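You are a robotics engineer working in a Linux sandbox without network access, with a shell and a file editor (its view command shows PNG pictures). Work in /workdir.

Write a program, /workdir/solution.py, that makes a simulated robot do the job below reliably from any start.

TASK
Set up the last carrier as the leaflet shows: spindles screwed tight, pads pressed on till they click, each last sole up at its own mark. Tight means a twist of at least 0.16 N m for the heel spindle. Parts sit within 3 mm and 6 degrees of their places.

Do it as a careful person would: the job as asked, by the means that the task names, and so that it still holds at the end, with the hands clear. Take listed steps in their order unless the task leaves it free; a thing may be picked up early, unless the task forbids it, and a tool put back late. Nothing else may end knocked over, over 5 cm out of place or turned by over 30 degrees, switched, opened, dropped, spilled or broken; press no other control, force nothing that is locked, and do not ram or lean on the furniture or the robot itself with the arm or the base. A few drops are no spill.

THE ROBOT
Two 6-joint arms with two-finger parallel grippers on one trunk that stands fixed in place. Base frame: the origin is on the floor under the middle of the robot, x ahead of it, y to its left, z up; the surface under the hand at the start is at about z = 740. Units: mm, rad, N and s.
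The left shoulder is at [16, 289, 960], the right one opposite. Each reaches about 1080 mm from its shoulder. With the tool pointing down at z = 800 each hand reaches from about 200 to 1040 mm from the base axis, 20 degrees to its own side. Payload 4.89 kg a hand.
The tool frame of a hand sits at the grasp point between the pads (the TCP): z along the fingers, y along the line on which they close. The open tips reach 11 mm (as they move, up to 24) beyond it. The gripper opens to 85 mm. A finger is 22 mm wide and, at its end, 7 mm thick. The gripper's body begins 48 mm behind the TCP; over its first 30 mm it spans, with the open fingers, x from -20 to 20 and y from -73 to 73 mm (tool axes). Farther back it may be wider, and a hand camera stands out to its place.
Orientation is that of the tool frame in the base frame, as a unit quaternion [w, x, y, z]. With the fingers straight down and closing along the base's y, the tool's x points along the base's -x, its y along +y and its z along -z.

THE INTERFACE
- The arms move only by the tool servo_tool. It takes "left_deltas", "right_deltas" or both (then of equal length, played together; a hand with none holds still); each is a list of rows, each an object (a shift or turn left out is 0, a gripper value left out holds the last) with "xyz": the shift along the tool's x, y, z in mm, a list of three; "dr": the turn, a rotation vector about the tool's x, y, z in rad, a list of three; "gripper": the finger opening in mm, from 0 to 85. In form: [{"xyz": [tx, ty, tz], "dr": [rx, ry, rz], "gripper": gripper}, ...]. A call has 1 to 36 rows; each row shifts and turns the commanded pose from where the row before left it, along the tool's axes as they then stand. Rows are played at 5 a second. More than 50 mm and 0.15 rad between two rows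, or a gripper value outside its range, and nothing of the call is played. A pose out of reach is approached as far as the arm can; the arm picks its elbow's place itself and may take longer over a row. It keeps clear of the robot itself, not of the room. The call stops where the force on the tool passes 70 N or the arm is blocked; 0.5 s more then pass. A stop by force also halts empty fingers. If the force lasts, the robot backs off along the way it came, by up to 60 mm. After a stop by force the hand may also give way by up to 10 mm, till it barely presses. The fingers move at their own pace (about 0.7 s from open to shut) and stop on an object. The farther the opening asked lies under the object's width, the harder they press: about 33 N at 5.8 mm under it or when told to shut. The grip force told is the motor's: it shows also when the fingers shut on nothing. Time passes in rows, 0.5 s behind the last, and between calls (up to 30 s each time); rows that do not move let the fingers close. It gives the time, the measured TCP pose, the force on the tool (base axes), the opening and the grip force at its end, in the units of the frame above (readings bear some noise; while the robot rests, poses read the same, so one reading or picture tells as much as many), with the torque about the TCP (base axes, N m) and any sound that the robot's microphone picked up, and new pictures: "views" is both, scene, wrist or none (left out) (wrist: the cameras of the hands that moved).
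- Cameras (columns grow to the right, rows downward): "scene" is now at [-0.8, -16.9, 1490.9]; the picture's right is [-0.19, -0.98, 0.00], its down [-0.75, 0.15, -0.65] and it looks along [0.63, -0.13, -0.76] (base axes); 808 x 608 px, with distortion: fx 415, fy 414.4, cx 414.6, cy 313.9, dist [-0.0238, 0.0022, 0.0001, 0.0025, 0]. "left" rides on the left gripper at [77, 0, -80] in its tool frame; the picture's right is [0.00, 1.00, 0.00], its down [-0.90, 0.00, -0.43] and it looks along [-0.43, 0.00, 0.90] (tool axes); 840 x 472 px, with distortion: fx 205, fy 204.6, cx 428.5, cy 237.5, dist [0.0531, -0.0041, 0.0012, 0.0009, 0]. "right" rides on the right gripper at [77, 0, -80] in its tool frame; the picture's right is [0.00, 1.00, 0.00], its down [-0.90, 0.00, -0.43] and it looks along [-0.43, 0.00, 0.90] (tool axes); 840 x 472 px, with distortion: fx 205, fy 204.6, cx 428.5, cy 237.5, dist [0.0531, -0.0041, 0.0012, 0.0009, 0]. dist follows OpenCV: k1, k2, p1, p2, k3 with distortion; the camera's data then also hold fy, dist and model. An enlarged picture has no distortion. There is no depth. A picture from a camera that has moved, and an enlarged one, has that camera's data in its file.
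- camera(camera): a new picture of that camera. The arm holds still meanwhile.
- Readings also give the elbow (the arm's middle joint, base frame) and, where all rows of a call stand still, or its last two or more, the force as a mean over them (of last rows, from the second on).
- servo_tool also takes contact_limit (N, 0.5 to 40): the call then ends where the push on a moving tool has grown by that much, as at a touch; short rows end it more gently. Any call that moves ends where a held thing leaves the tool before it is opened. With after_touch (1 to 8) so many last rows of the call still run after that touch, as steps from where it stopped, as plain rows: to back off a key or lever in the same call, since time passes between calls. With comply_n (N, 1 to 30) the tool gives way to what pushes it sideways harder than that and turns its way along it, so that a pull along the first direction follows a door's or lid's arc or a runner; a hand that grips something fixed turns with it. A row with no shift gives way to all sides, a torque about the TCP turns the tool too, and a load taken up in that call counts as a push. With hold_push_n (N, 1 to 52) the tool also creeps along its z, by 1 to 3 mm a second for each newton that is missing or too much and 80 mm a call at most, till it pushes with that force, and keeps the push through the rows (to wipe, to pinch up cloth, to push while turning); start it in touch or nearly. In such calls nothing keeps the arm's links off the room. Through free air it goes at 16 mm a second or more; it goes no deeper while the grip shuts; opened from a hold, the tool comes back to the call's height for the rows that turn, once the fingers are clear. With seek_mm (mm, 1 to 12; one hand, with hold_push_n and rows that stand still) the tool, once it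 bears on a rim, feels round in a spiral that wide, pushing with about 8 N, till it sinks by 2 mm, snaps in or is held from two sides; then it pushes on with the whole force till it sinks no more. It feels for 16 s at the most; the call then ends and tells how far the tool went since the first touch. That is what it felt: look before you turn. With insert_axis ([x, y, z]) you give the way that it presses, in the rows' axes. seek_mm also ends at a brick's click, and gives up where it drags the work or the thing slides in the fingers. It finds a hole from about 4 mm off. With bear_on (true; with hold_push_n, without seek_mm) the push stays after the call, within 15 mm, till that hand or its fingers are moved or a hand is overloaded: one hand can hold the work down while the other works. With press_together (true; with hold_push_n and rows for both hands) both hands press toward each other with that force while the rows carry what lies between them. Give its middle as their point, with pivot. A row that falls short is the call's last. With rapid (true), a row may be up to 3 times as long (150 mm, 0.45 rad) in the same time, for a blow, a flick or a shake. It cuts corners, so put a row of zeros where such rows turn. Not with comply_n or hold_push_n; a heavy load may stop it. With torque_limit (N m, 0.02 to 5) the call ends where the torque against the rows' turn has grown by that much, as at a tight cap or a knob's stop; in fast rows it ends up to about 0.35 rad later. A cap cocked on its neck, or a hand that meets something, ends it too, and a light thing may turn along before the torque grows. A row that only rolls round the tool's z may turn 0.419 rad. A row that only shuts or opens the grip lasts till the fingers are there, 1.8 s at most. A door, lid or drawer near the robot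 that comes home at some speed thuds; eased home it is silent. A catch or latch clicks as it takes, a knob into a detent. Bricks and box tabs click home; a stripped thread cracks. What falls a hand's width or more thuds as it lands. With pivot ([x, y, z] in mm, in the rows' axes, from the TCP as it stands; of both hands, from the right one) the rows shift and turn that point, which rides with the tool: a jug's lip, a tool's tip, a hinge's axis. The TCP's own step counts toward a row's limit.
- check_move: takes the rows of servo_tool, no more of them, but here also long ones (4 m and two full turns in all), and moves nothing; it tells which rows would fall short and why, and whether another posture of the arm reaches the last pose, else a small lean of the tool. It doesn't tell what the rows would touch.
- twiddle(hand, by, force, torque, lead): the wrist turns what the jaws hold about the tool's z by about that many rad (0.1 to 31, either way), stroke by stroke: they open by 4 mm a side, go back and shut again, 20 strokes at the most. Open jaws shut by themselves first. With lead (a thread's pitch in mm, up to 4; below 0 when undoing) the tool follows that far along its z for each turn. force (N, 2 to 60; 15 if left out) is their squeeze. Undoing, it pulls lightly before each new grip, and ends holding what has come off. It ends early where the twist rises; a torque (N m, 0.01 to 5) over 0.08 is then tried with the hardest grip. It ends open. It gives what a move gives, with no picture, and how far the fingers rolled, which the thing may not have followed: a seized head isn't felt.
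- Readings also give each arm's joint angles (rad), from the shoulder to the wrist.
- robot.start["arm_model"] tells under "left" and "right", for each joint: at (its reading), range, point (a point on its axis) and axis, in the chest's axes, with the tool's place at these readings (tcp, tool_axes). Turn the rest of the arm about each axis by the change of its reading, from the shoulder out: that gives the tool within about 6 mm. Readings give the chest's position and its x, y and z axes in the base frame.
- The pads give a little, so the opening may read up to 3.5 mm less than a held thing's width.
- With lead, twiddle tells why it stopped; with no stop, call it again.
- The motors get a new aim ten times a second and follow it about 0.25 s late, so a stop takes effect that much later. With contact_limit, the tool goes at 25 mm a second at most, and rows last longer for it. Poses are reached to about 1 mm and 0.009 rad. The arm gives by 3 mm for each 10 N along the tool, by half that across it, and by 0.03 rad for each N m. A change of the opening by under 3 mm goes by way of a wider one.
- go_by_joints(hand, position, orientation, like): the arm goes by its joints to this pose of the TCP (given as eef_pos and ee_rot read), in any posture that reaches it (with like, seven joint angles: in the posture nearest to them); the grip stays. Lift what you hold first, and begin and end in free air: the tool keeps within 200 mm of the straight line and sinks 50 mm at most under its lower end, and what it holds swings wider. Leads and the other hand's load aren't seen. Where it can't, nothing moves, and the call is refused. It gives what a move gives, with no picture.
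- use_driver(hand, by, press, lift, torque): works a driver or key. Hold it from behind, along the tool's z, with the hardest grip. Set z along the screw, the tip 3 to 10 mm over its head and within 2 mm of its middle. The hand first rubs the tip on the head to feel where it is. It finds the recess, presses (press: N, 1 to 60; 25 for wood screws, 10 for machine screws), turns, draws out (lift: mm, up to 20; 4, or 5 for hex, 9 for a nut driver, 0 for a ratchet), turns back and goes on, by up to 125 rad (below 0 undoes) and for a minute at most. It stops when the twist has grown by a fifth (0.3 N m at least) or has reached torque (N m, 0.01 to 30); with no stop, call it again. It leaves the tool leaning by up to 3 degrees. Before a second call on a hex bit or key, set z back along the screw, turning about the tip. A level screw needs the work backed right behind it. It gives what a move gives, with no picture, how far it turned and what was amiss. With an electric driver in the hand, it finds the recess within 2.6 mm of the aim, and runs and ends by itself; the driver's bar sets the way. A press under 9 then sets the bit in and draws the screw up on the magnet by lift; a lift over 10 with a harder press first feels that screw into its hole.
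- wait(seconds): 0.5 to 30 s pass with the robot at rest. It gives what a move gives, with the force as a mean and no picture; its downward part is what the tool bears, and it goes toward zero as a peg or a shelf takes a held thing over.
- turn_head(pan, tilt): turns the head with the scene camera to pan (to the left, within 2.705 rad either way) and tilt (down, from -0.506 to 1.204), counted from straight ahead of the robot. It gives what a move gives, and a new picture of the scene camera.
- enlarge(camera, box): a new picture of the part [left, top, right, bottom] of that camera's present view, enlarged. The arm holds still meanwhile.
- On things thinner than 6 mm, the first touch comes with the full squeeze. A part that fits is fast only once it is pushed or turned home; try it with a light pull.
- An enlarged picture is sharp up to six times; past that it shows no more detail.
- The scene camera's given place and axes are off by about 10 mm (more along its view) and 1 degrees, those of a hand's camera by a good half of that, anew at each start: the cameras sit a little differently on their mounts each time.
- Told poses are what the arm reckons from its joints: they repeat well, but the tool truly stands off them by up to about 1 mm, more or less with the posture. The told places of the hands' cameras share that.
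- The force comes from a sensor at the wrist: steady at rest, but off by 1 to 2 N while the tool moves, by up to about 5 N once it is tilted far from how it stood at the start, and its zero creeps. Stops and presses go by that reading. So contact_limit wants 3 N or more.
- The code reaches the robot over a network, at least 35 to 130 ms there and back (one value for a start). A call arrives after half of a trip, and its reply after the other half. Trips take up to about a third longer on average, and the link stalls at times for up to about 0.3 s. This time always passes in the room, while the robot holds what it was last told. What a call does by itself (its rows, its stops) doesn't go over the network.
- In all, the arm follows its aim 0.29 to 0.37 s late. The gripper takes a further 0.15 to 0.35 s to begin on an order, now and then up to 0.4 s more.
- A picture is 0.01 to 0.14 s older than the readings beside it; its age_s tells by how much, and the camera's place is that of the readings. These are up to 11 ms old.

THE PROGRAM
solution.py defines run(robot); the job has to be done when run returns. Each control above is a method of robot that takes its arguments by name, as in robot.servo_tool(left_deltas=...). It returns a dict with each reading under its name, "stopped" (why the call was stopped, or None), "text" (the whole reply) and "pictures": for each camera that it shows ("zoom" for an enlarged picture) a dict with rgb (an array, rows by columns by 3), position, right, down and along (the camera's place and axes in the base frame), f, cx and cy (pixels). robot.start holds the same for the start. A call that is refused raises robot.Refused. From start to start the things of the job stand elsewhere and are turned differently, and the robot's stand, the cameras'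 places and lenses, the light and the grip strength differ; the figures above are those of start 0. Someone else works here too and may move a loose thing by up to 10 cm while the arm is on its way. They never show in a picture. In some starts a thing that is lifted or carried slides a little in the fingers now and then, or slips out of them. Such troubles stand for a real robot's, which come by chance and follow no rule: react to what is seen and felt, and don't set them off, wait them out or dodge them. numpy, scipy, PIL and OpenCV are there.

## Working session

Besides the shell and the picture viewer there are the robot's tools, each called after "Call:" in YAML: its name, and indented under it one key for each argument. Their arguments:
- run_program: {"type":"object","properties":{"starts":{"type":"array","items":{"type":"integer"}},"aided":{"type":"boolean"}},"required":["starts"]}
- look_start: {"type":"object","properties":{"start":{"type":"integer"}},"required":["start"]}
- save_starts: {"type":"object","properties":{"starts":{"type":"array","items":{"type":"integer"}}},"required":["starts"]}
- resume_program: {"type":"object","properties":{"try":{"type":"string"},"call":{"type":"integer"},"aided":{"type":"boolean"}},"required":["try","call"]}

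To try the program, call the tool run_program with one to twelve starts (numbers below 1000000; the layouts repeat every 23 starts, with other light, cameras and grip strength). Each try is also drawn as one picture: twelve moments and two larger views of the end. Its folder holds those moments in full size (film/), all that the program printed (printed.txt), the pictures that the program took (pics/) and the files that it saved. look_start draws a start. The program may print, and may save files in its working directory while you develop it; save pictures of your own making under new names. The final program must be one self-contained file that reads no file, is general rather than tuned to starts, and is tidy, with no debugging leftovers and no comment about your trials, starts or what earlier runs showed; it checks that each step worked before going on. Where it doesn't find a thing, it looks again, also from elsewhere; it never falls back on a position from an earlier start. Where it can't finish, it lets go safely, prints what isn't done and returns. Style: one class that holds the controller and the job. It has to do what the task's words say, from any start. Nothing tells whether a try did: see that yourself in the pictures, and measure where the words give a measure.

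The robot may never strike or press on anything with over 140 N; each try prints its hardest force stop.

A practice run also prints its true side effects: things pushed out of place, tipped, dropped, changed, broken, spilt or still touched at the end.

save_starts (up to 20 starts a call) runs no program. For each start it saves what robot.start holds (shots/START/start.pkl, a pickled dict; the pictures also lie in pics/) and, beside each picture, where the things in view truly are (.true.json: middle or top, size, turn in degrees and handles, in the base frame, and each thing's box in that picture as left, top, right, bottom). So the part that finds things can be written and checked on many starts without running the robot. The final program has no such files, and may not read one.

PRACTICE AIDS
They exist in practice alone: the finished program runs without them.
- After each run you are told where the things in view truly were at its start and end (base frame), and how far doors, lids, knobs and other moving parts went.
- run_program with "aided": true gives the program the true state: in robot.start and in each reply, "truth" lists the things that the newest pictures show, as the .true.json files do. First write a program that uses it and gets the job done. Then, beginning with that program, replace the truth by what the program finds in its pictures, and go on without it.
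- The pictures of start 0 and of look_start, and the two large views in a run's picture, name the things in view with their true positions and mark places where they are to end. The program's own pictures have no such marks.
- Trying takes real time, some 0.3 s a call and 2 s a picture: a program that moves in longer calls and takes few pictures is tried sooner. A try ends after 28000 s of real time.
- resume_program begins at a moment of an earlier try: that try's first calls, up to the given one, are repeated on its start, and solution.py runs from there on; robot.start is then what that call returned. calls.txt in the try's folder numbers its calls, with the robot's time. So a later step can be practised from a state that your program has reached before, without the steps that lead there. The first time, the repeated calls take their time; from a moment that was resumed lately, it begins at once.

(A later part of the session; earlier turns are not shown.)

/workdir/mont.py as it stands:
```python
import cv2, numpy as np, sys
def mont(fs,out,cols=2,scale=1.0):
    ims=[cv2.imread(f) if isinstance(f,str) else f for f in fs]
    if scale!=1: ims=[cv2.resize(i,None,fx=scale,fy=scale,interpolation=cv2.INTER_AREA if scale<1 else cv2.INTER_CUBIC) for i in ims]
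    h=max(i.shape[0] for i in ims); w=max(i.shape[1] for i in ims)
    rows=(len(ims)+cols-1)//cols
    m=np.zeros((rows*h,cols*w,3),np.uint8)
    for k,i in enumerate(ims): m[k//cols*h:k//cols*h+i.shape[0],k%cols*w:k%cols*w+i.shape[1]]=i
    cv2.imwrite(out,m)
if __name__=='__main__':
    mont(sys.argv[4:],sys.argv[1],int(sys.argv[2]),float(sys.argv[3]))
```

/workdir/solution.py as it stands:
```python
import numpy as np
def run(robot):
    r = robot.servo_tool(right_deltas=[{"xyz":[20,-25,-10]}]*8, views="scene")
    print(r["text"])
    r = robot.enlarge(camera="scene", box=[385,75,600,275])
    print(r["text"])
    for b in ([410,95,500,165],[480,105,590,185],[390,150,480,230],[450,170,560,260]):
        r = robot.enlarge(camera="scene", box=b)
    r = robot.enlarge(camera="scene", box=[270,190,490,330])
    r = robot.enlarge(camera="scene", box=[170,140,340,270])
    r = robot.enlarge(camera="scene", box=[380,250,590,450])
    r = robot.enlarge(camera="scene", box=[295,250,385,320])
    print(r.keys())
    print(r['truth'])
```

View /workdir/pics/a.png

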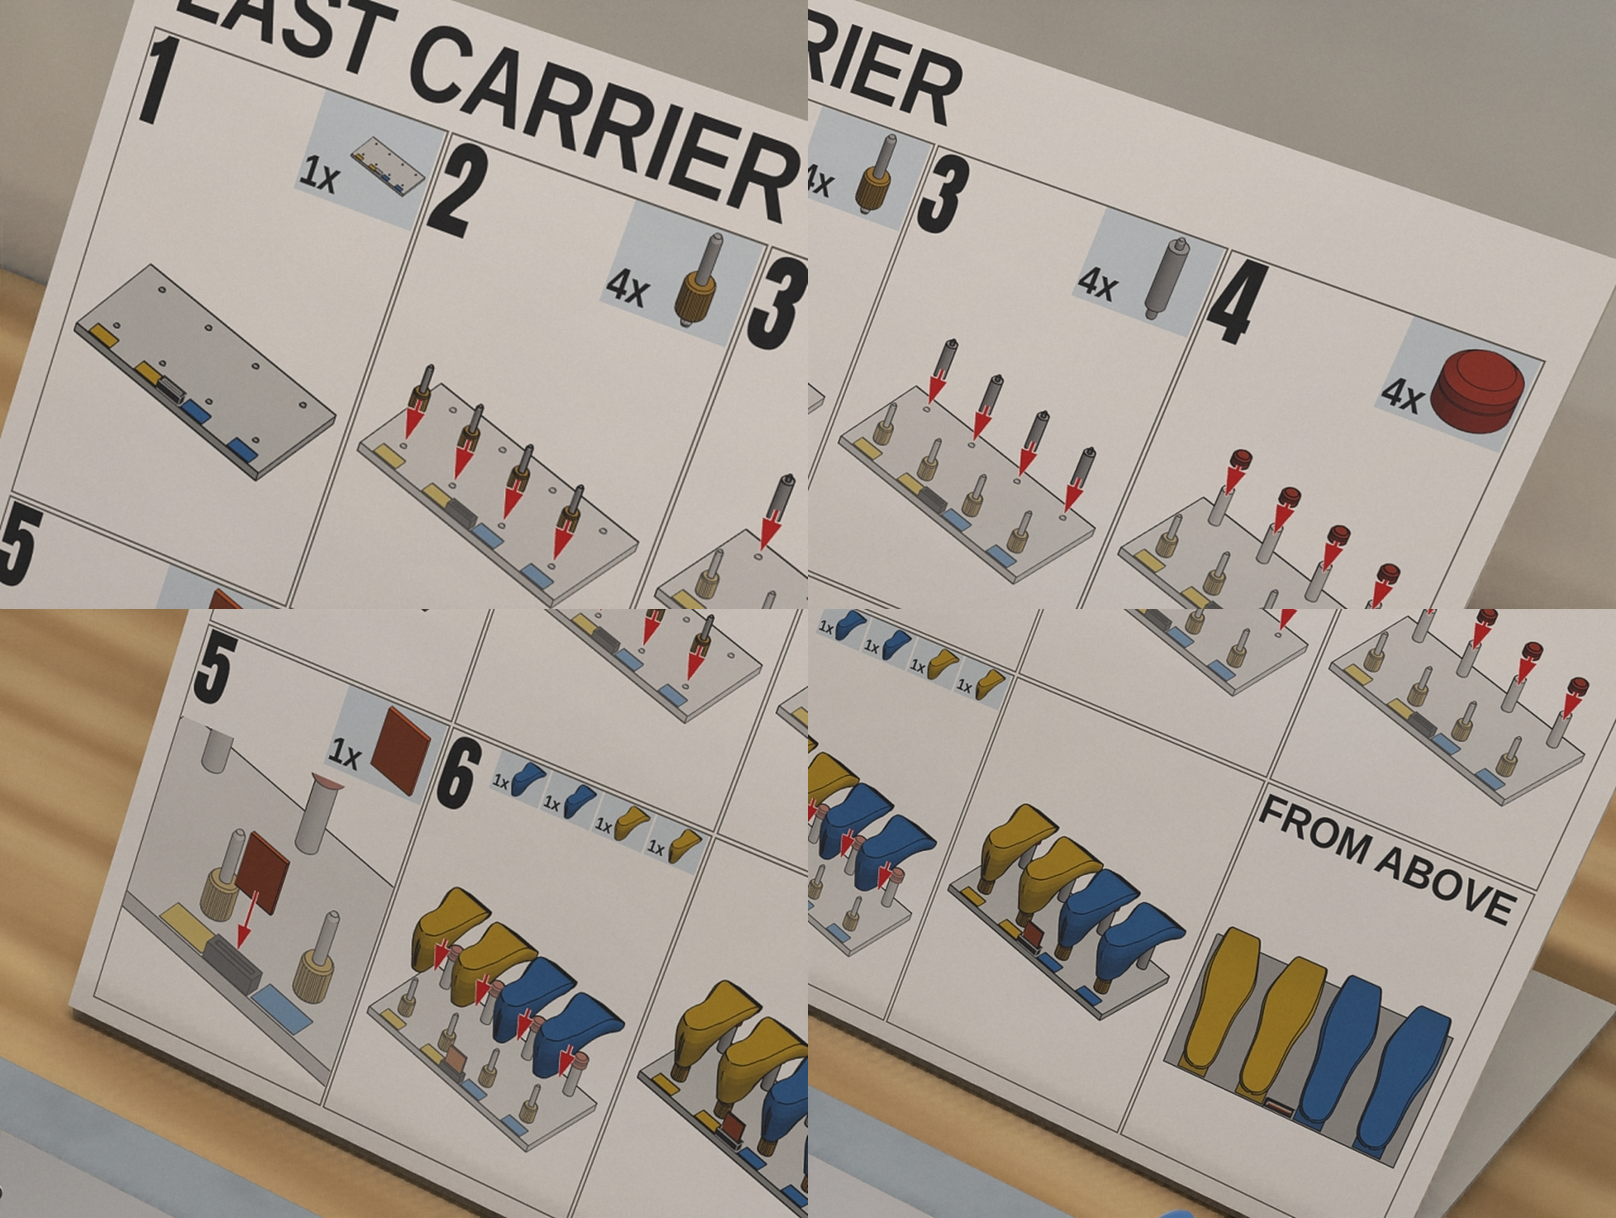

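View /workdir/pics/b.png

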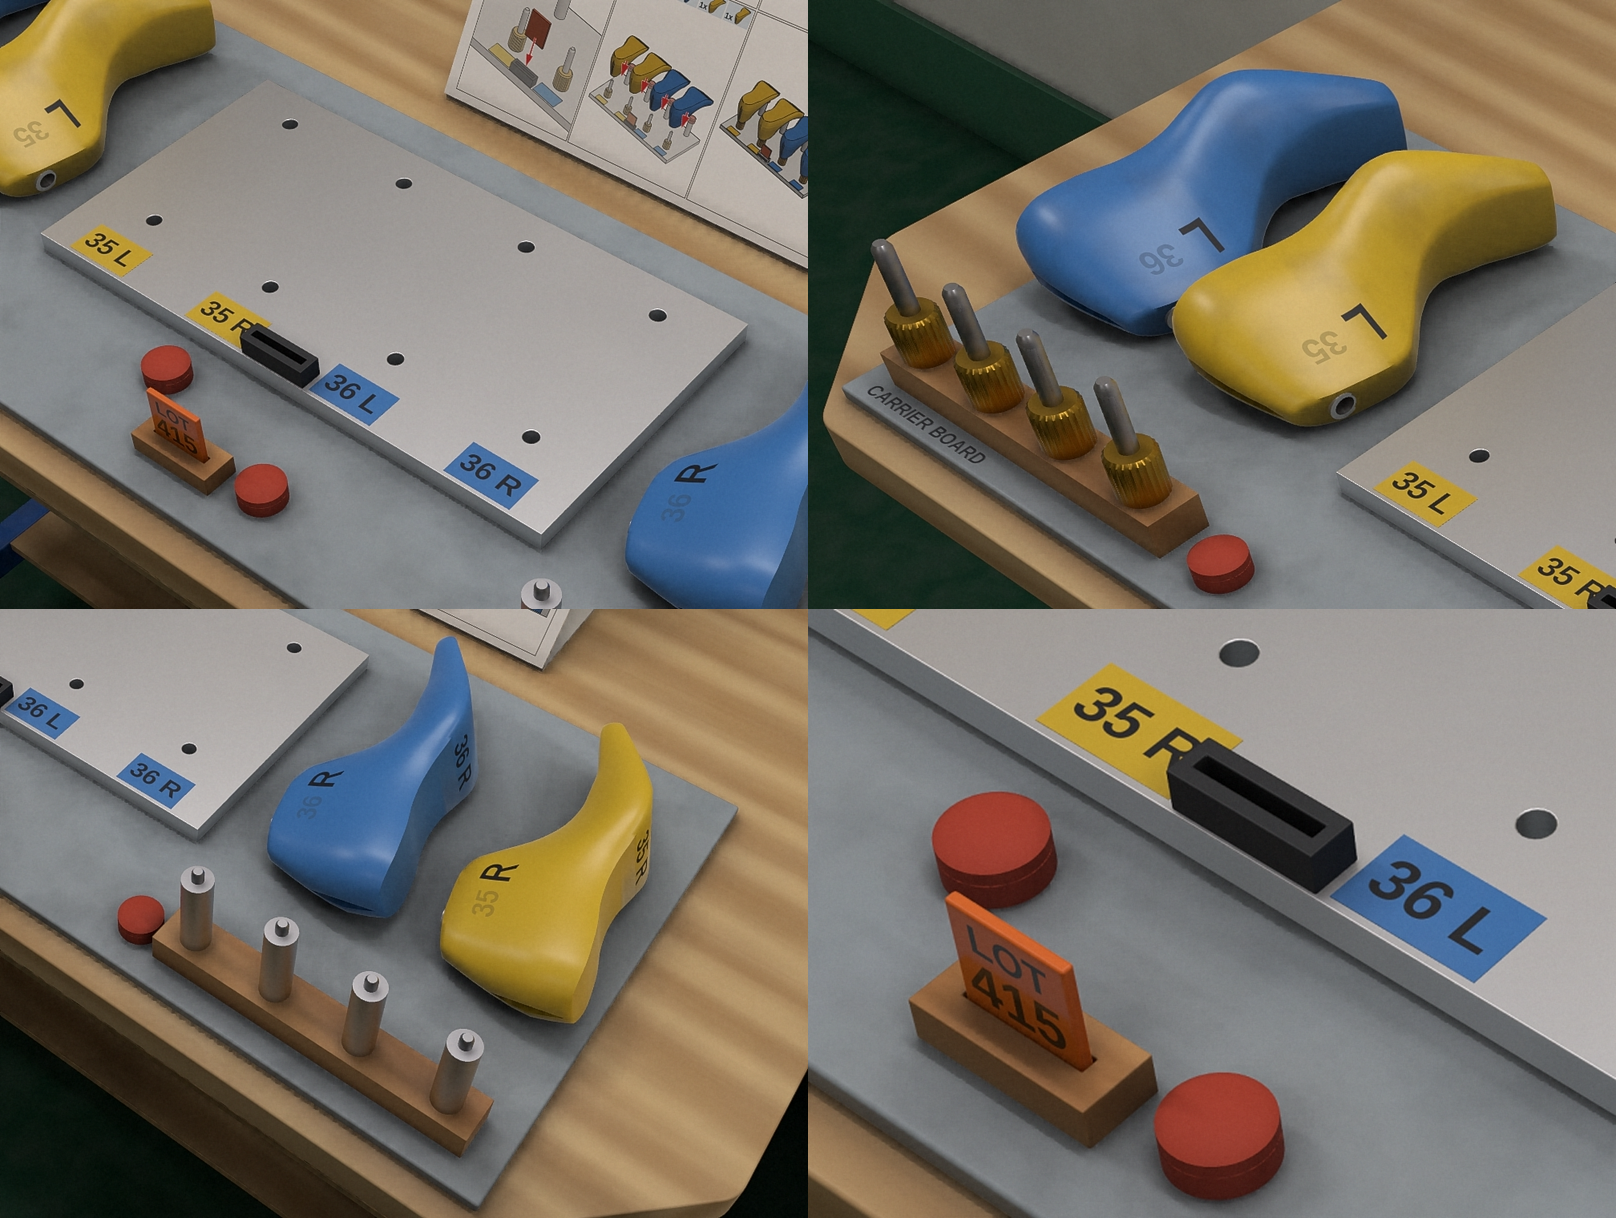

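View /workdir/runs/003_start1/film.png

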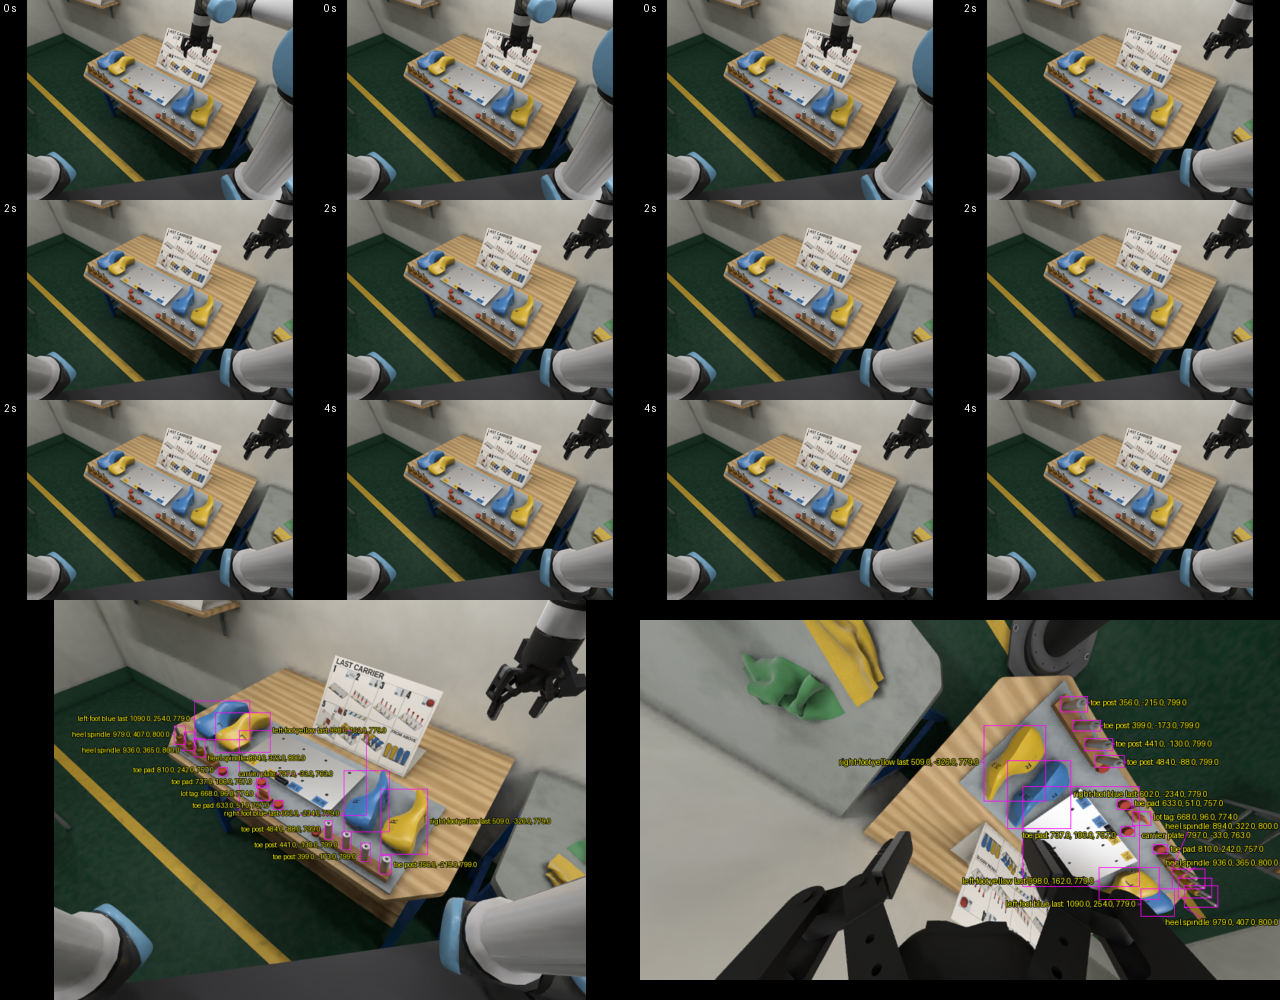

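```bash
cd /workdir; cat > layout.py <<'EOF'
import json, numpy as np, pickle, sys
for i in range(12):
    s=pickle.load(open(f'shots/{i}/start.pkl','rb'))
    things={}
    for c in ('scene','left','right'):
        for t in json.load(open(f'shots/{i}/pics/000_{c}.true.json'))['things']:
            things[(t['name'],tuple(t['centre']))]=t
    pl=[t for t in things.values() if t['name']=='carrier plate'][0]
    a=np.radians(pl['yaw']); ux=np.array([np.cos(a),np.sin(a)]); uy=np.array([-np.sin(a),np.cos(a)])
    print('start',i,'plate',pl['centre'],pl['yaw'],'L',s['left_eef_pos'],'R',s['right_eef_pos'],s['head pan, tilt'])
    out=[]
    for t in sorted(things.values(),key=lambda t:(t['name'],t['centre'][0])):
        if t is pl: continue
        d=np.array(t['centre'][:2])-pl['centre'][:2]
        if i<2 or 'pad' in t['name'] or 'last' in t['name']:
            out.append(f"{t['name'][:12]}({d@ux:.0f},{d@uy:.0f},{t['centre'][2]:.0f} y{(t['yaw']-pl['yaw']+180)%360-180:.0f} t{t['tilt']})")
    print('   ',' '.join(out))
EOF
python3 layout.py
```

```text
start 0 plate [760.0, -146.0, 763.0] -134.0 L [548.8, 114.8, 997.4] R [575.1, -357.4, 1044.6] [-0.195, 0.869]
    heel spindle(-321,-180,800 y0 t0) heel spindle(-381,-179,800 y0 t0) heel spindle(-442,-179,800 y0 t0) left-foot bl(-410,7,779 y82 t102) left-foot ye(-281,7,779 y82 t102) lot tag(-2,-182,774 y0 t0) right-foot b(280,2,779 y97 t102) right-foot y(410,1,779 y97 t102) toe pad(158,-226,754 y52 t31) toe pad(-122,-203,757 y122 t0) toe pad(-209,-201,757 y-80 t0) toe post(439,-185,799 y0 t0) toe post(379,-185,799 y0 t0) toe post(319,-184,799 y0 t0) toe post(258,-184,799 y0 t0)
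start 1 plate [797.0, -33.0, 763.0] -135.0 L [396.8, 614.7, 997.3] R [637.4, -256.0, 1070.2] [-0.136, 0.887]
    heel spindle(-320,-182,800 y0 t0) heel spindle(-380,-183,800 y0 t0) heel spindle(-440,-182,800 y0 t0) left-foot bl(-410,4,779 y82 t102) left-foot ye(-280,4,779 y82 t102) lot tag(-0,-182,774 y0 t0) right-foot b(280,4,779 y98 t102) right-foot y(411,4,779 y98 t102) toe pad(57,-175,757 y-121 t0) toe pad(-56,-141,757 y117 t0) toe pad(-204,-185,757 y-169 t0) toe post(441,-183,799 y0 t0) toe post(380,-182,799 y0 t0) toe post(320,-183,799 y0 t0) toe post(260,-182,799 y0 t0)
start 2 plate [690.0, -68.0, 763.0] -135.0 L [588.3, 258.0, 992.6] R [643.6, -257.2, 1082.9] [-0.18, 0.904]
    left-foot bl(-410,6,779 y82 t102) left-foot ye(-281,5,779 y82 t102) right-foot b(279,5,779 y98 t102) right-foot y(411,5,779 y98 t102) toe pad(58,-160,757 y-101 t0) toe pad(-173,-215,757 y-159 t0) toe pad(-146,-159,757 y-49 t0)
start 3 plate [832.0, -68.0, 763.0] -135.0 L [514.9, 221.2, 1044.9] R [601.4, -350.0, 1018.9] [-0.133, 0.843]
    left-foot bl(-409,5,779 y82 t102) left-foot ye(-280,4,779 y82 t102) right-foot b(280,4,779 y98 t102) right-foot y(411,5,779 y98 t102) toe pad(56,-183,757 y-149 t0) toe pad(-55,-202,757 y105 t0) toe pad(-207,-156,757 y115 t0)
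start 4 plate [765.0, -68.0, 763.0] -135.0 L [596.6, 290.4, 1068.0] R [536.7, -300.6, 1096.0] [-0.183, 0.906]
    left-foot bl(-409,4,779 y82 t102) left-foot ye(-280,4,779 y82 t102) right-foot b(280,6,779 y98 t102) right-foot y(410,6,779 y98 t102) toe pad(21,-146,757 y125 t0) toe pad(-64,-180,757 y-53 t0) toe pad(-164,-216,757 y65 t0)
start 5 plate [797.0, -104.0, 763.0] -135.0 L [530.7, 180.2, 1057.8] R [679.7, -291.8, 1034.3] [-0.241, 0.805]
    left-foot bl(-410,4,779 y82 t102) left-foot ye(-280,4,779 y82 t102) right-foot b(280,4,779 y98 t102) right-foot y(411,4,779 y98 t102) toe pad(130,-209,757 y7 t0) toe pad(-99,-184,757 y38 t0) toe pad(-177,-160,757 y54 t0)
start 6 plate [761.0, -68.0, 763.0] -135.0 L [579.6, 203.7, 996.2] R [653.1, -256.3, 1053.4] [-0.14, 0.901]
    left-foot bl(-409,5,779 y82 t102) left-foot ye(-281,5,779 y82 t102) right-foot b(280,4,779 y98 t102) right-foot y(411,5,779 y98 t102) toe pad(127,-207,757 y-55 t0) toe pad(-110,-205,757 y-98 t0) toe pad(-160,-209,757 y-3 t0)
start 7 plate [486.0, 490.0, 763.0] -90.0 L [207.5, 916.1, 1036.9] R [559.0, 41.9, 1055.5] [0.583, 0.922]
    left-foot bl(-410,5,779 y82 t102) left-foot ye(-280,5,779 y82 t102) right-foot b(280,5,779 y98 t102) right-foot y(410,5,779 y98 t102) toe pad(-107,-201,757 y-95 t0) toe pad(137,-197,757 y54 t0) toe pad(-159,-196,757 y26 t0)
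start 8 plate [690.0, -68.0, 763.0] -135.0 L [535.5, 166.5, 1061.0] R [611.2, -243.5, 1081.2] [-0.14, 0.909]
    left-foot bl(-410,6,779 y82 t102) left-foot ye(-281,5,779 y82 t102) right-foot b(279,5,779 y98 t102) right-foot y(411,5,779 y98 t102) toe pad(93,-157,757 y-38 t0) toe pad(-98,-209,757 y-112 t0) toe pad(-206,-147,757 y-6 t0)
start 9 plate [726.0, -104.0, 763.0] -135.0 L [604.3, 206.8, 1004.5] R [674.5, -341.1, 1036.9] [-0.209, 0.866]
    left-foot bl(-410,4,779 y82 t102) left-foot ye(-280,4,779 y82 t102) right-foot b(280,4,779 y98 t102) right-foot y(410,4,779 y98 t102) toe pad(91,-142,757 y-119 t0) toe pad(-21,-226,754 y-118 t28) toe pad(-180,-183,757 y0 t0)
start 10 plate [832.0, -68.0, 763.0] -135.0 L [595.4, 198.2, 1040.5] R [545.7, -282.3, 1088.3] [-0.079, 0.848]
    left-foot bl(-409,5,779 y82 t102) left-foot ye(-280,4,779 y82 t102) right-foot b(280,4,779 y98 t102) right-foot y(411,5,779 y98 t102) toe pad(132,-177,757 y84 t0) toe pad(-117,-196,757 y-8 t0) toe pad(-71,-144,757 y-57 t0)
start 11 plate [726.0, -104.0, 763.0] -135.0 L [646.7, 174.8, 1062.6] R [572.5, -359.1, 1068.2] [-0.166, 0.883]
    left-foot bl(-410,4,779 y82 t102) left-foot ye(-280,4,779 y82 t102) right-foot b(280,4,779 y98 t102) right-foot y(410,4,779 y98 t102) toe pad(66,-197,757 y95 t0) toe pad(-148,-169,757 y-33 t0) toe pad(-205,-151,757 y133 t0)
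```

```bash
cd /workdir; python3 mont.py pics/a.png 2 1 shots/7/pics/000_scene.png shots/9/pics/000_scene.png shots/7/pics/000_left.png shots/7/pics/000_right.png
```

```text
(no output)
```

View /workdir/pics/a.png

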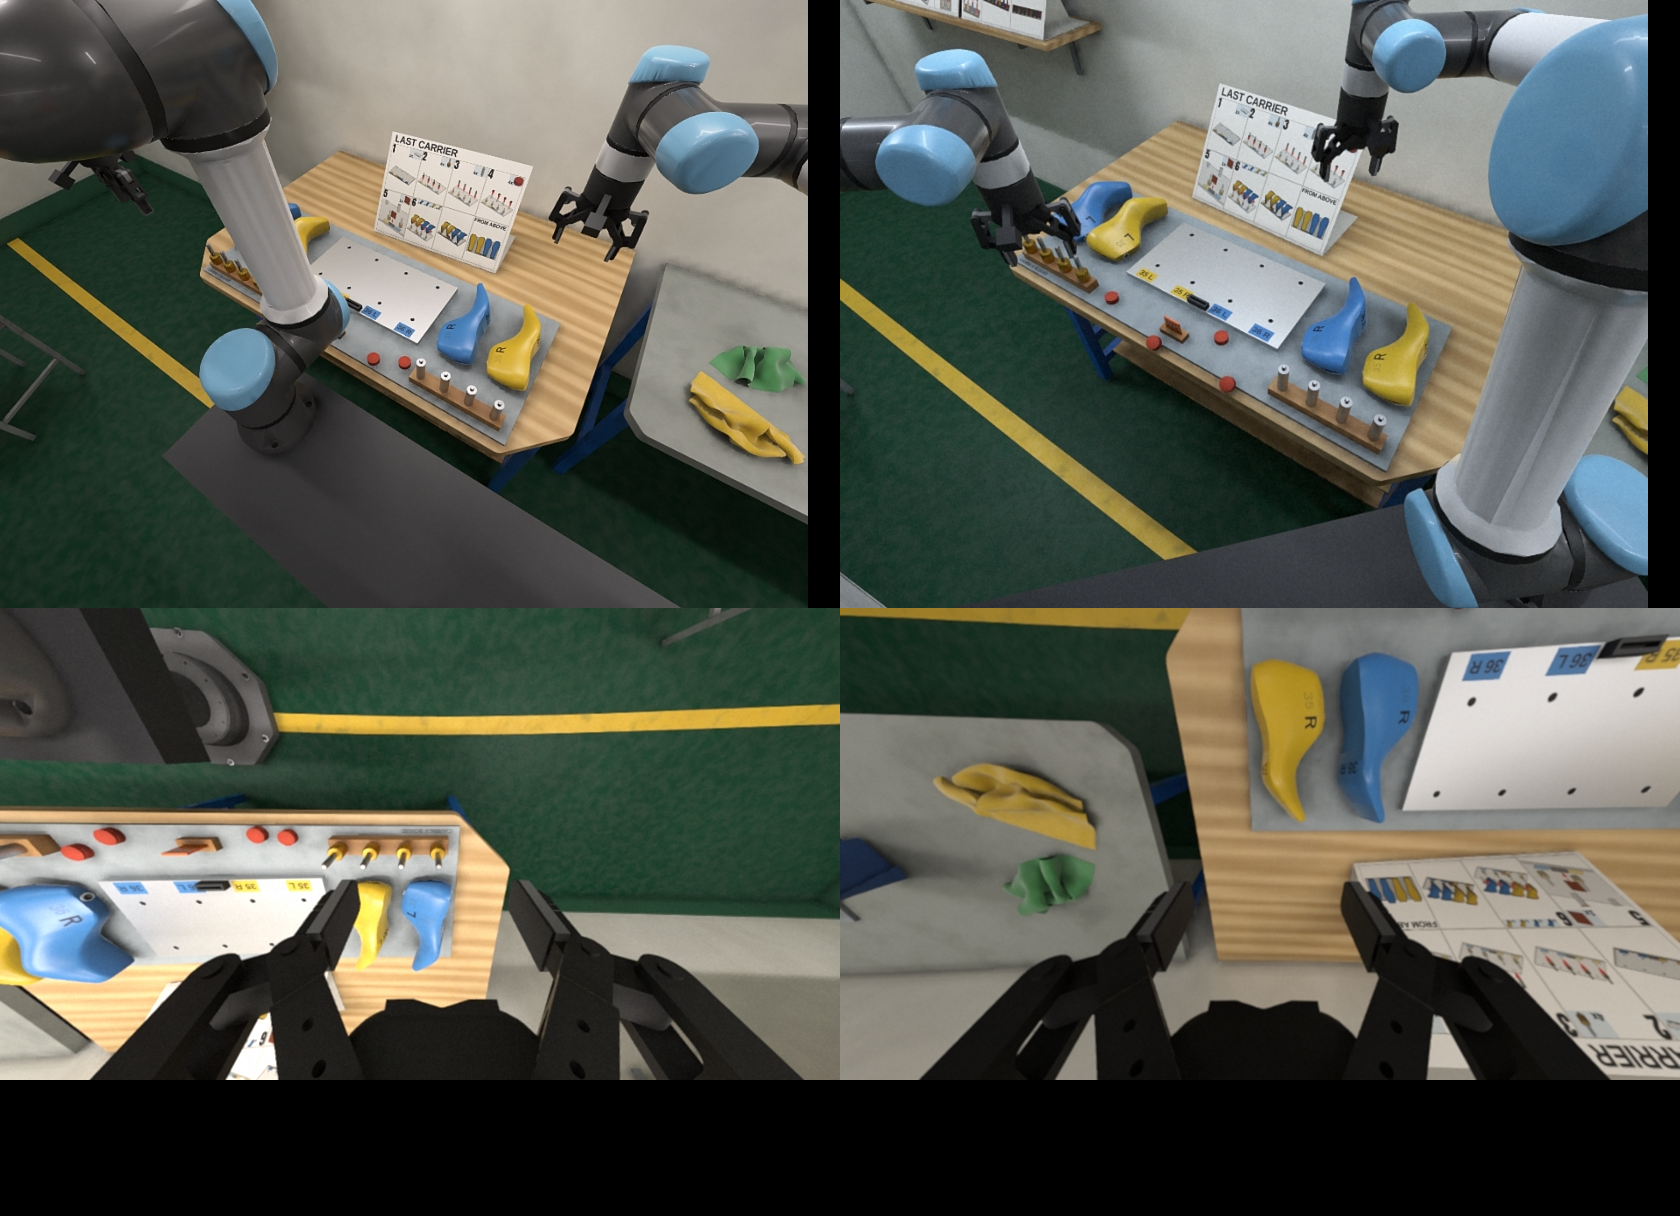

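```bash
cd /workdir; cat > k0.py <<'EOF'
import pickle, numpy as np
from scipy.spatial.transform import Rotation as Rot
np.set_printoptions(precision=3,suppress=True,linewidth=150)
for st in (0,7):
  s=pickle.load(open(f'shots/{st}/start.pkl','rb'))
  for h in ('left','right'):
    m=s['arm_model'][h]
    P=np.array(m['point']);A=np.array(m['axis']);q=np.array(m['at'])
    T=np.eye(4); pts=[];ax=[]
    for i in range(7):
        pts.append(T[:3,:3]@P[i]+T[:3,3]); ax.append(T[:3,:3]@A[i])
        if np.linalg.norm(A[i])>0:
            R=Rot.from_rotvec(-q[i]*A[i]/np.linalg.norm(A[i])).as_matrix()
            D=np.eye(4);D[:3,:3]=R;D[:3,3]=P[i]-R@P[i]
            T=T@D
    print(h); print(np.hstack([pts,ax])); print(T[:3,:3]@m['tcp']+T[:3,3]); print(T[:3,:3]@np.array(m['tool_axes']).T)
EOF
python3 k0.py
```

```text
left
[[ 60.    420.      0.      0.      0.     -1.   ]
 [ 59.968 282.03    0.     -0.      1.      0.   ]
 [ 59.968 282.03    0.      0.      0.      0.   ]
 [ 60.008 412.954 424.978  -0.      1.      0.   ]
 [ 60.04  413.037 816.993   0.     -1.      0.   ]
 [ 60.052 285.945 816.993   1.      0.     -0.   ]
 [160.022 185.95  816.965  -0.      1.     -0.   ]]
[160.052  43.95  816.96 ]
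[[-1. -0.  0.]
 [-0. -0. -1.]
 [ 0. -1.  0.]]
right
[[  60.    -420.       0.       0.       0.       1.   ]
 [  60.052 -282.043    0.      -0.       1.       0.   ]
 [  60.052 -282.043    0.       0.       0.       0.   ]
 [  59.991 -413.013  424.948   -0.       1.       0.   ]
 [  59.915 -413.07   816.916    0.      -1.       0.   ]
 [  59.989 -286.017  816.916   -1.      -0.      -0.   ]
 [ 159.977 -186.035  816.969   -0.       1.       0.   ]]
[159.958 -43.935 816.96 ]
[[-1. -0. -0.]
 [-0. -0.  1.]
 [-0.  1.  0.]]
left
[[ 60.    420.      0.      0.      0.     -1.   ]
 [ 59.958 281.948   0.      0.      1.      0.   ]
 [ 59.958 281.948   0.      0.      0.      0.   ]
 [ 60.006 413.001 424.977   0.      1.     -0.   ]
 [ 59.994 413.008 816.954  -0.     -1.     -0.   ]
 [ 59.953 285.96  816.954   1.     -0.      0.   ]
 [159.951 186.022 816.936   0.      1.      0.   ]]
[159.94   43.922 816.878]
[[-1.  0. -0.]
 [ 0.  0. -1.]
 [-0. -1. -0.]]
right
[[  60.    -420.       0.       0.       0.       1.   ]
 [  59.981 -281.991    0.      -0.       1.       0.   ]
 [  59.981 -281.991    0.       0.       0.       0.   ]
 [  59.99  -413.009  425.041   -0.       1.       0.   ]
 [  59.933 -413.009  817.026    0.      -1.       0.   ]
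 [  59.883 -285.993  817.026   -1.      -0.      -0.   ]
 [ 159.918 -185.967  816.97    -0.       1.      -0.   ]]
[159.866 -43.867 816.966]
[[-1. -0. -0.]
 [-0.  0.  1.]
 [-0.  1. -0.]]
```

```bash
cd /workdir; mkdir -p dev
cat > dev/lib.py <<'EOF'
import pickle
import numpy as np
import cv2
from scipy.spatial.transform import Rotation as Rot
np.set_printoptions(precision=2, suppress=True, linewidth=170)
UP = np.array([0., 0., 1.])
def unit(v):
    v = np.asarray(v, float); return v / np.linalg.norm(v)
def rot(v): return Rot.from_rotvec(v).as_matrix()
def rotvec(R): return Rot.from_matrix(R).as_rotvec()
def pose(R=None, p=(0, 0, 0)):
    T = np.eye(4)
    if R is not None: T[:3, :3] = R
    T[:3, 3] = p
    return T
def inv(T): return pose(T[:3, :3].T, -T[:3, :3].T @ T[:3, 3])
def apply(T, p): return np.asarray(p, float) @ T[:3, :3].T + T[:3, 3]
def shifted(T, d): return pose(T[:3, :3], T[:3, 3] + d)
def tool(p, yaw, lean=0.0):
    """yaw: direction the camera looks toward (-tool x); lean>0 tips the fingers toward that direction"""
    return pose(rot([0, 0, yaw]) @ rot([0, np.pi - lean, 0]), p)
R0 = np.array([[-1., 0, 0], [0, 0, 1], [0, 1, 0]])
LO = np.array([-2.96706, -1.65806, 0.03491, -1.15192, -2.96706, -3.05433]); HI = np.array([2.96706, 1.95477, 2.86234, 4.76475, 2.96706, 3.05433])
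def ik(hand, T, flip=False):
    M = np.diag([1., -1 if hand == 'left' else 1, 1])
    R = M @ T[:3, :3] @ M; w = M @ T[:3, 3] - 242 * R[:, 2] - [60, -420, 960]
    r = np.hypot(w[0], w[1])
    if r < 140: return None
    q1 = np.arctan2(w[1], w[0]) - np.arcsin(134 / r)
    L = rot([0, 0, -q1]) @ R @ R0.T
    s = -1 if flip else 1
    q5 = s * np.arccos(np.clip(L[1, 1], -1, 1)); phi = np.arctan2(-s * L[0, 1], -s * L[2, 1])
    q6 = np.arctan2(-s * L[1, 0], s * L[1, 2])
    a = np.sqrt(r * r - 134 ** 2) - 100 * np.cos(phi); b = w[2] + 100 * np.sin(phi)
    c = (a * a + b * b - 425 ** 2 - 392 ** 2) / (2 * 425 * 392)
    if abs(c) > 1: return None
    q3 = np.arccos(c); q2 = np.arctan2(a, b) - np.arctan2(392 * np.sin(q3), 425 + 392 * c)
    q4 = (q2 + q3 - phi + 1.3) % (2 * np.pi) - 1.3
    return np.array([q1, q2, q3, q4, q5, q6])

class Dev:
    def __init__(self, robot):
        self.robot = robot; self.r = dict(robot.start); self.shots = []; self.truth = robot.start.get('truth')
    def take(self, r):
        self.r.update(r)
        if r.get('truth'): self.truth = r['truth']
        return r
    def T(self, h):
        w, x, y, z = self.r[h + '_ee_rot']
        return pose(Rot.from_quat([x, y, z, w]).as_matrix(), self.r[h + '_eef_pos'])
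    def rows(self, A, ways, step=45, turn=0.14):
        rows = []
        for B in ways:
            d = B[:3, 3] - A[:3, 3]; w = rotvec(A[:3, :3].T @ B[:3, :3])
            n = max(1, int(np.ceil(max(np.linalg.norm(d) / step, np.linalg.norm(w) / turn))))
            for i in range(n):
                R = A[:3, :3] @ rot(w * i / n)
                rows.append({'xyz': (R.T @ d / n).tolist(), 'dr': (w / n).tolist()})
            A = B
        return rows
    def go(self, h, *ways, step=45, turn=0.14, grip=None, say=False, **kw):
        rows = self.rows(self.T(h), ways, step, turn)
        if grip is not None: rows[0]['gripper'] = grip
        for i in range(0, len(rows), 36):
            r = self.take(self.robot.servo_tool(**{h + '_deltas': rows[i:i + 36]}, **kw))
            if r['stopped']: break
        E = inv(ways[-1]) @ self.T(h)
        if say or r['stopped'] or np.linalg.norm(E[:3, 3]) > 2: print('go', h, 'err', E[:3, 3], rotvec(E[:3, :3]) * 1000, 'F', self.r[h + '_contact_force'], r['stopped'])
        return r
    def still(self, h, n=2, grip=None, **kw):
        rows = [{'xyz': [0, 0, 0]} for _ in range(n)]
        if grip is not None: rows[0]['gripper'] = grip
        return self.take(self.robot.servo_tool(**{h + '_deltas': rows}, **kw))
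    def show(self, h, r, tag=''):
        other = 'left' if h == 'right' else 'right'
        print('--', tag, '|', ' | '.join(l for l in r['text'].split('\n') if not l.startswith((other, 'chest', 'head', h + '_joint', h + '_elbow', h + ' joints'))))
    def keep(self, cam, pic, tag):
        self.shots.append(dict(tag=tag, cam=cam, pic={k: v for k, v in pic.items()}, left=self.T('left'), right=self.T('right'), truth=self.truth))
        pickle.dump(self.shots[-1], open(f'shot_{len(self.shots):03d}.pkl', 'wb'))
        return pic
    def look(self, cam, tag=''):
        r = self.take(self.robot.camera(camera=cam)); self.r['view_' + cam] = r['pictures'][cam]
        return self.keep(cam, r['pictures'][cam], tag)
    def campose(self, cam):
        if cam == 'scene':
            p = self.r.get('view_scene', self.robot.start['pictures']['scene'])
            return pose(np.array([p['right'], p['down'], p['along']]).T, p['position'])
        s = self.robot.start; p = s['pictures'][cam]; w, x, y, z = s[cam + '_ee_rot']
        if not hasattr(self, 'mount'): self.mount = {}
        return self.T(cam) @ pose(np.array([[0, 1, 0], [-0.9031, 0, -0.4295], [-0.4295, 0, 0.9031]]).T, [77, 0, -80])
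    def zoom(self, cam, point, width, tag=''):
        p = self.robot.start['pictures'][cam]; H, W = p['rgb'].shape[:2]
        c = apply(inv(self.campose(cam)), point)
        u = p['cx'] + p['f'] * c[0] / c[2]; v = p['cy'] + p['f'] * c[1] / c[2]
        w = min(W - 2, p['f'] * width / c[2]) / 2; hh = w * H / W
        u = np.clip(u, w, W - w); v = np.clip(v, hh, H - hh)
        r = self.take(self.robot.enlarge(camera=cam, box=[int(u - w), int(v - hh), int(u + w), int(v + hh)]))
        return self.keep(cam, r['pictures']['zoom'], tag)
    def things(self, name): return [t for t in self.truth if name in t['name']]
    def plate(self):
        t = self.things('carrier plate')[0]
        return pose(rot([0, 0, np.radians(t['yaw'])]), [t['centre'][0], t['centre'][1], 0]), np.radians(t['yaw'])
    def aim(self, point, dist, yaw, lean):
        """tool pose whose camera sees point from dist"""
        T = tool([0, 0, 0], yaw, lean)
        ray = unit([-0.2, 0, 0.98])
        return shifted(T, np.asarray(point) - apply(T, np.array([77, 0, -80]) + ray * dist))
EOF
cat > dev/e1.py <<'EOF'
def run(robot):
    d = Dev(robot); P, yaw = d.plate()
    for h in ('left', 'right'): print(h, ik(h, d.T(h)), d.r[h + '_joint angles'])
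    d.go('right', tool([400, -550, 1100], -0.3), say=True)
    for i in range(3):
        d.still('right'); print(d.T('right')[:3, 3])
    c = apply(P, [0, 0, 761])
    for k, (pt, dist, y, lean) in enumerate([((0, 0, 761), 300, 0, 0), ((0, 0, 761), 300, 1.0, 0), ((0, 0, 761), 280, -1.4, 0), ((0, 0, 761), 300, -0.7, 0.4),((0, 0, 761), 300, -0.7, -0.2)]):
        T = d.aim(apply(P, pt), dist, y, lean); print(ik('left', T))
        d.go('left', T, say=True); print(d.r['left_joint angles'])
        d.look('left', 'plate'); d.zoom('left', c, 620, 'plate')
    for name, pt, lean in (('hole', (-50, -58, 761), 0), ('slot', (0, -98, 770), 0.1), ('tag', (0, -182, 780), 0.5), ('spindle', (-290, -182, 800), 0.6)):
        T = d.aim(apply(P, pt), 190, -0.78, lean)
        d.go('left', T, say=True); d.zoom('left', apply(P, pt), 190, name)
    d.go('left', tool([450, 500, 1100], 0.3), say=True)
    for name, pt, lean in (('post', (290, -182, 810), 0.6), ('post', (290, -182, 830), 0.0)):
        T = d.aim(apply(P, pt), 190, -0.78, lean)
        d.go('right', T, say=True); d.zoom('right', apply(P, pt), 190, name)
    for y, lean in ((-0.78, 0), (-0.78, 0.5), (0.78, 0.5), (0.78, 0), (-2.3, 0.5), (-2.3, 0.0)):
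        T = d.aim(apply(P, (345, 0, 780)), 330, y, lean); print(ik('right', T))
        d.go('right', T, say=True); d.zoom('right', apply(P, (345, 0, 780)), 560, 'lasts')
EOF
cat dev/lib.py dev/e1.py > solution.py
```

```text
(no output)
```

Call:
run_program:
  starts: [2]
  aided: true

```text
start 2: the program ran to its end; ended at 51 s after 44 calls; force stops 0; side effects: none; picture: runs/004_start2/film.png
truly, at the start (base frame, mm): carrier plate middle [690.0, -68.0, 763.0], turned -135.0 degrees; toe post middle [378.0, -123.0, 799.0], turned -135.0 degrees; left-foot yellow last middle [892.0, 127.0, 779.0], turned -53.0 degrees; toe post middle [335.0, -166.0, 799.0], turned -135.0 degrees; right-foot yellow last middle [403.0, -362.0, 779.0], turned -37.0 degrees; toe post middle [293.0, -208.0, 799.0], turned -135.0 degrees; left-foot blue last middle [984.0, 218.0, 779.0], turned -53.0 degrees; toe post middle [250.0, -250.0, 799.0], turned -135.0 degrees; right-foot blue last middle [496.0, -269.0, 779.0], turned -37.0 degrees; lot tag middle [561.0, 61.0, 774.0], turned -135.0 degrees; heel spindle middle [873.0, 372.0, 800.0], turned -135.0 degrees; toe pad middle [660.0, 206.0, 757.0], turned 66.0 degrees; heel spindle middle [830.0, 329.0, 800.0], turned -135.0 degrees; toe pad middle [681.0, 148.0, 757.0], turned 176.0 degrees; heel spindle middle [788.0, 287.0, 800.0], turned -135.0 degrees; toe pad middle [536.0, 4.0, 757.0], turned 124.0 degrees
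truly, at the end (base frame, mm): carrier plate middle [690.0, -68.0, 763.0], turned -135.0 degrees; toe post middle [378.0, -123.0, 799.0], turned -135.0 degrees; left-foot yellow last middle [892.0, 127.0, 779.0], turned -53.0 degrees; toe post middle [335.0, -166.0, 799.0], turned -135.0 degrees; right-foot yellow last middle [403.0, -362.0, 779.0], turned -37.0 degrees; toe post middle [293.0, -208.0, 799.0], turned -135.0 degrees; left-foot blue last middle [984.0, 218.0, 779.0], turned -53.0 degrees; toe post middle [250.0, -250.0, 799.0], turned -135.0 degrees; right-foot blue last middle [496.0, -269.0, 779.0], turned -37.0 degrees; lot tag middle [561.0, 61.0, 774.0], turned -135.0 degrees; heel spindle middle [873.0, 372.0, 800.0], turned -135.0 degrees; toe pad middle [660.0, 206.0, 757.0], turned 66.0 degrees; heel spindle middle [830.0, 329.0, 800.0], turned -135.0 degrees; toe pad middle [681.0, 148.0, 757.0], turned 176.0 degrees; heel spindle middle [788.0, 287.0, 800.0], turned -135.0 degrees; toe pad middle [536.0, 4.0, 757.0], turned 124.0 degrees
left [0.05 0.17 1.78 1.95 1.57 0.05] [0.052, 0.169, 0.0, 1.778, 1.946, 1.571, 0.052]
right [0.05 0.24 1.45 1.69 1.57 0.05] [0.049, 0.243, 0.0, 1.45, 1.693, 1.571, 0.049]
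go right err [1.   0.53 0.8 ] [-2.28 -1.68 -0.93] F [0.4, 0.0, 0.0] None
[ 399.5 -549.3 1099.4]
[ 399.5 -549.3 1099.4]
[ 399.5 -549.3 1099.4]
[0.48 0.81 0.85 1.66 1.57 0.48]
go left err [ 0.41  0.2  -1.16] [0. 0. 0.] F [-0.9, -0.4, 0.2] None
[0.48, 0.812, 0.0, 0.846, 1.658, 1.569, 0.48]
[0.47 0.77 0.93 1.7  1.57 1.47]
go left err [ 0.77 -0.5   0.44] [-0.96  1.75  1.15] F [-0.8, 0.4, 1.2] None
[0.469, 0.77, 0.0, 0.927, 1.695, 1.569, 1.466]
[ 0.51  0.83  0.87  1.7   1.57 -0.89]
go left err [-0.03  0.23  0.95] [-2.82 -0.24  5.1 ] F [-1.0, -0.4, 0.6] None
[0.511, 0.827, 0.0, 0.874, 1.702, 1.573, -0.894]
[ 0.44  0.45  1.63  2.47  1.47 -0.24]
go left err [ 0.11 -0.78 -0.61] [-1.17 -5.25 -5.88] F [-0.2, 0.1, -0.2] None
[0.436, 0.452, 0.0, 1.634, 2.478, 1.47, -0.236]
None
go left err [11.09 -0.3   4.29] [ -3.7  -47.26  -2.32] F [-0.3, -0.2, -0.1] None
[0.511, 1.173, 0.0, 0.154, 1.175, 1.602, -0.185]
go left err [-0.11 -0.5  -0.64] [ 3.7  -1.52  4.04] F [-1.5, 0.5, 1.0] None
go left err [-0.24  1.05  0.45] [ 0.2  -4.02 -5.98] F [-0.8, -0.5, 0.4] None
go left err [-0.56  0.23  0.38] [-0.06  2.68  5.16] F [-1.2, 0.0, 0.3] None
go left err [ 0.32 -0.5  -1.01] [-0.64 -1.93 -4.4 ] F [-0.5, 0.3, -0.2] None
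go left err [-0.93 -0.39 -0.3 ] [ 2.58 -3.66  2.91] F [-1.2, -0.4, 0.4] None
go right err [-0.55  1.23 -1.51] [-3.59 -2.34  1.18] F [-0.5, -0.2, -0.3] None
go right err [ 0.13 -0.12 -0.14] [-4.03  5.98  5.89] F [-0.7, 0.5, 0.0] None
[-0.09 -0.22  2.07  1.85  1.57  0.69]
go right err [-0.66  0.22 -0.36] [ 1.52  3.7  -3.03] F [-0.8, 0.8, 0.0] None
[ 0.47 -0.31  2.33  2.19  2.04  1.21]
go right err [0.07 0.16 0.45] [-1.2  -4.26  2.42] F [-0.5, -0.5, -0.3] None
[-0.82 -0.78  2.48  1.68  1.07 -1.61]
go right err [-0.98 -0.29 -0.  ] [ 5.43 -2.52 -0.8 ] F [-1.5, 0.6, -1.0] None
[-0.05 -0.21  2.07  1.86  1.57 -0.83]
go right err [0.13 1.4  0.94] [ 2.18  5.22 -4.04] F [-0.7, -0.5, 0.1] None
[0.25 0.29 1.58 1.44 1.84 2.61]
go right err [ 0.07  0.78 -0.12] [ 3.3  -0.63 -6.18] F [0.2, -0.1, 1.9] None
[-0.09 -0.26  2.1   1.84  1.57  2.21]
go right err [ 0.45 -0.95  0.24] [-1.83 -0.82 -3.39] F [-0.1, -0.3, 0.2] None
```

```bash
cd /workdir; ls runs/004_start2 runs/004_start2/pics | tr '\n' ' '; python3 mont.py pics/a.png 2 1 $(ls runs/004_start2/pics/*zoom.png | sed -n '1p;6,11p') $(ls runs/004_start2/pics/*left.png | sed -n 2p)
```

```text
runs/004_start2: calls.txt film film.png pics printed.txt shot_001.pkl shot_002.pkl shot_003.pkl shot_004.pkl shot_005.pkl shot_006.pkl shot_007.pkl shot_008.pkl shot_009.pkl shot_010.pkl shot_011.pkl shot_012.pkl shot_013.pkl shot_014.pkl shot_015.pkl shot_016.pkl shot_017.pkl shot_018.pkl shot_019.pkl shot_020.pkl shot_021.pkl shot_022.pkl solution.py  runs/004_start2/pics: 000_left.json 000_left.png 000_right.json 000_right.png 000_scene.json 000_scene.png 007_left.json 007_left.png 008_zoom.json 008_zoom.png 011_left.json 011_left.png 012_zoom.json 012_zoom.png 014_left.json 014_left.png 015_zoom.json 015_zoom.png 018_left.json 018_left.png 019_zoom.json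 019_zoom.png 021_left.json 021_left.png 022_zoom.json 022_zoom.png 024_zoom.json 024_zoom.png 026_zoom.json 026_zoom.png 029_zoom.json 029_zoom.png 031_zoom.json 031_zoom.png 035_zoom.json 035_zoom.png 037_zoom.json 037_zoom.png 040_zoom.json 040_zoom.png 042_zoom.json 042_zoom.png 044_zoom.json 044_zoom.png 047_zoom.json 047_zoom.png 050_zoom.json 050_zoom.png 052_zoom.json 052_zoom.png 
```

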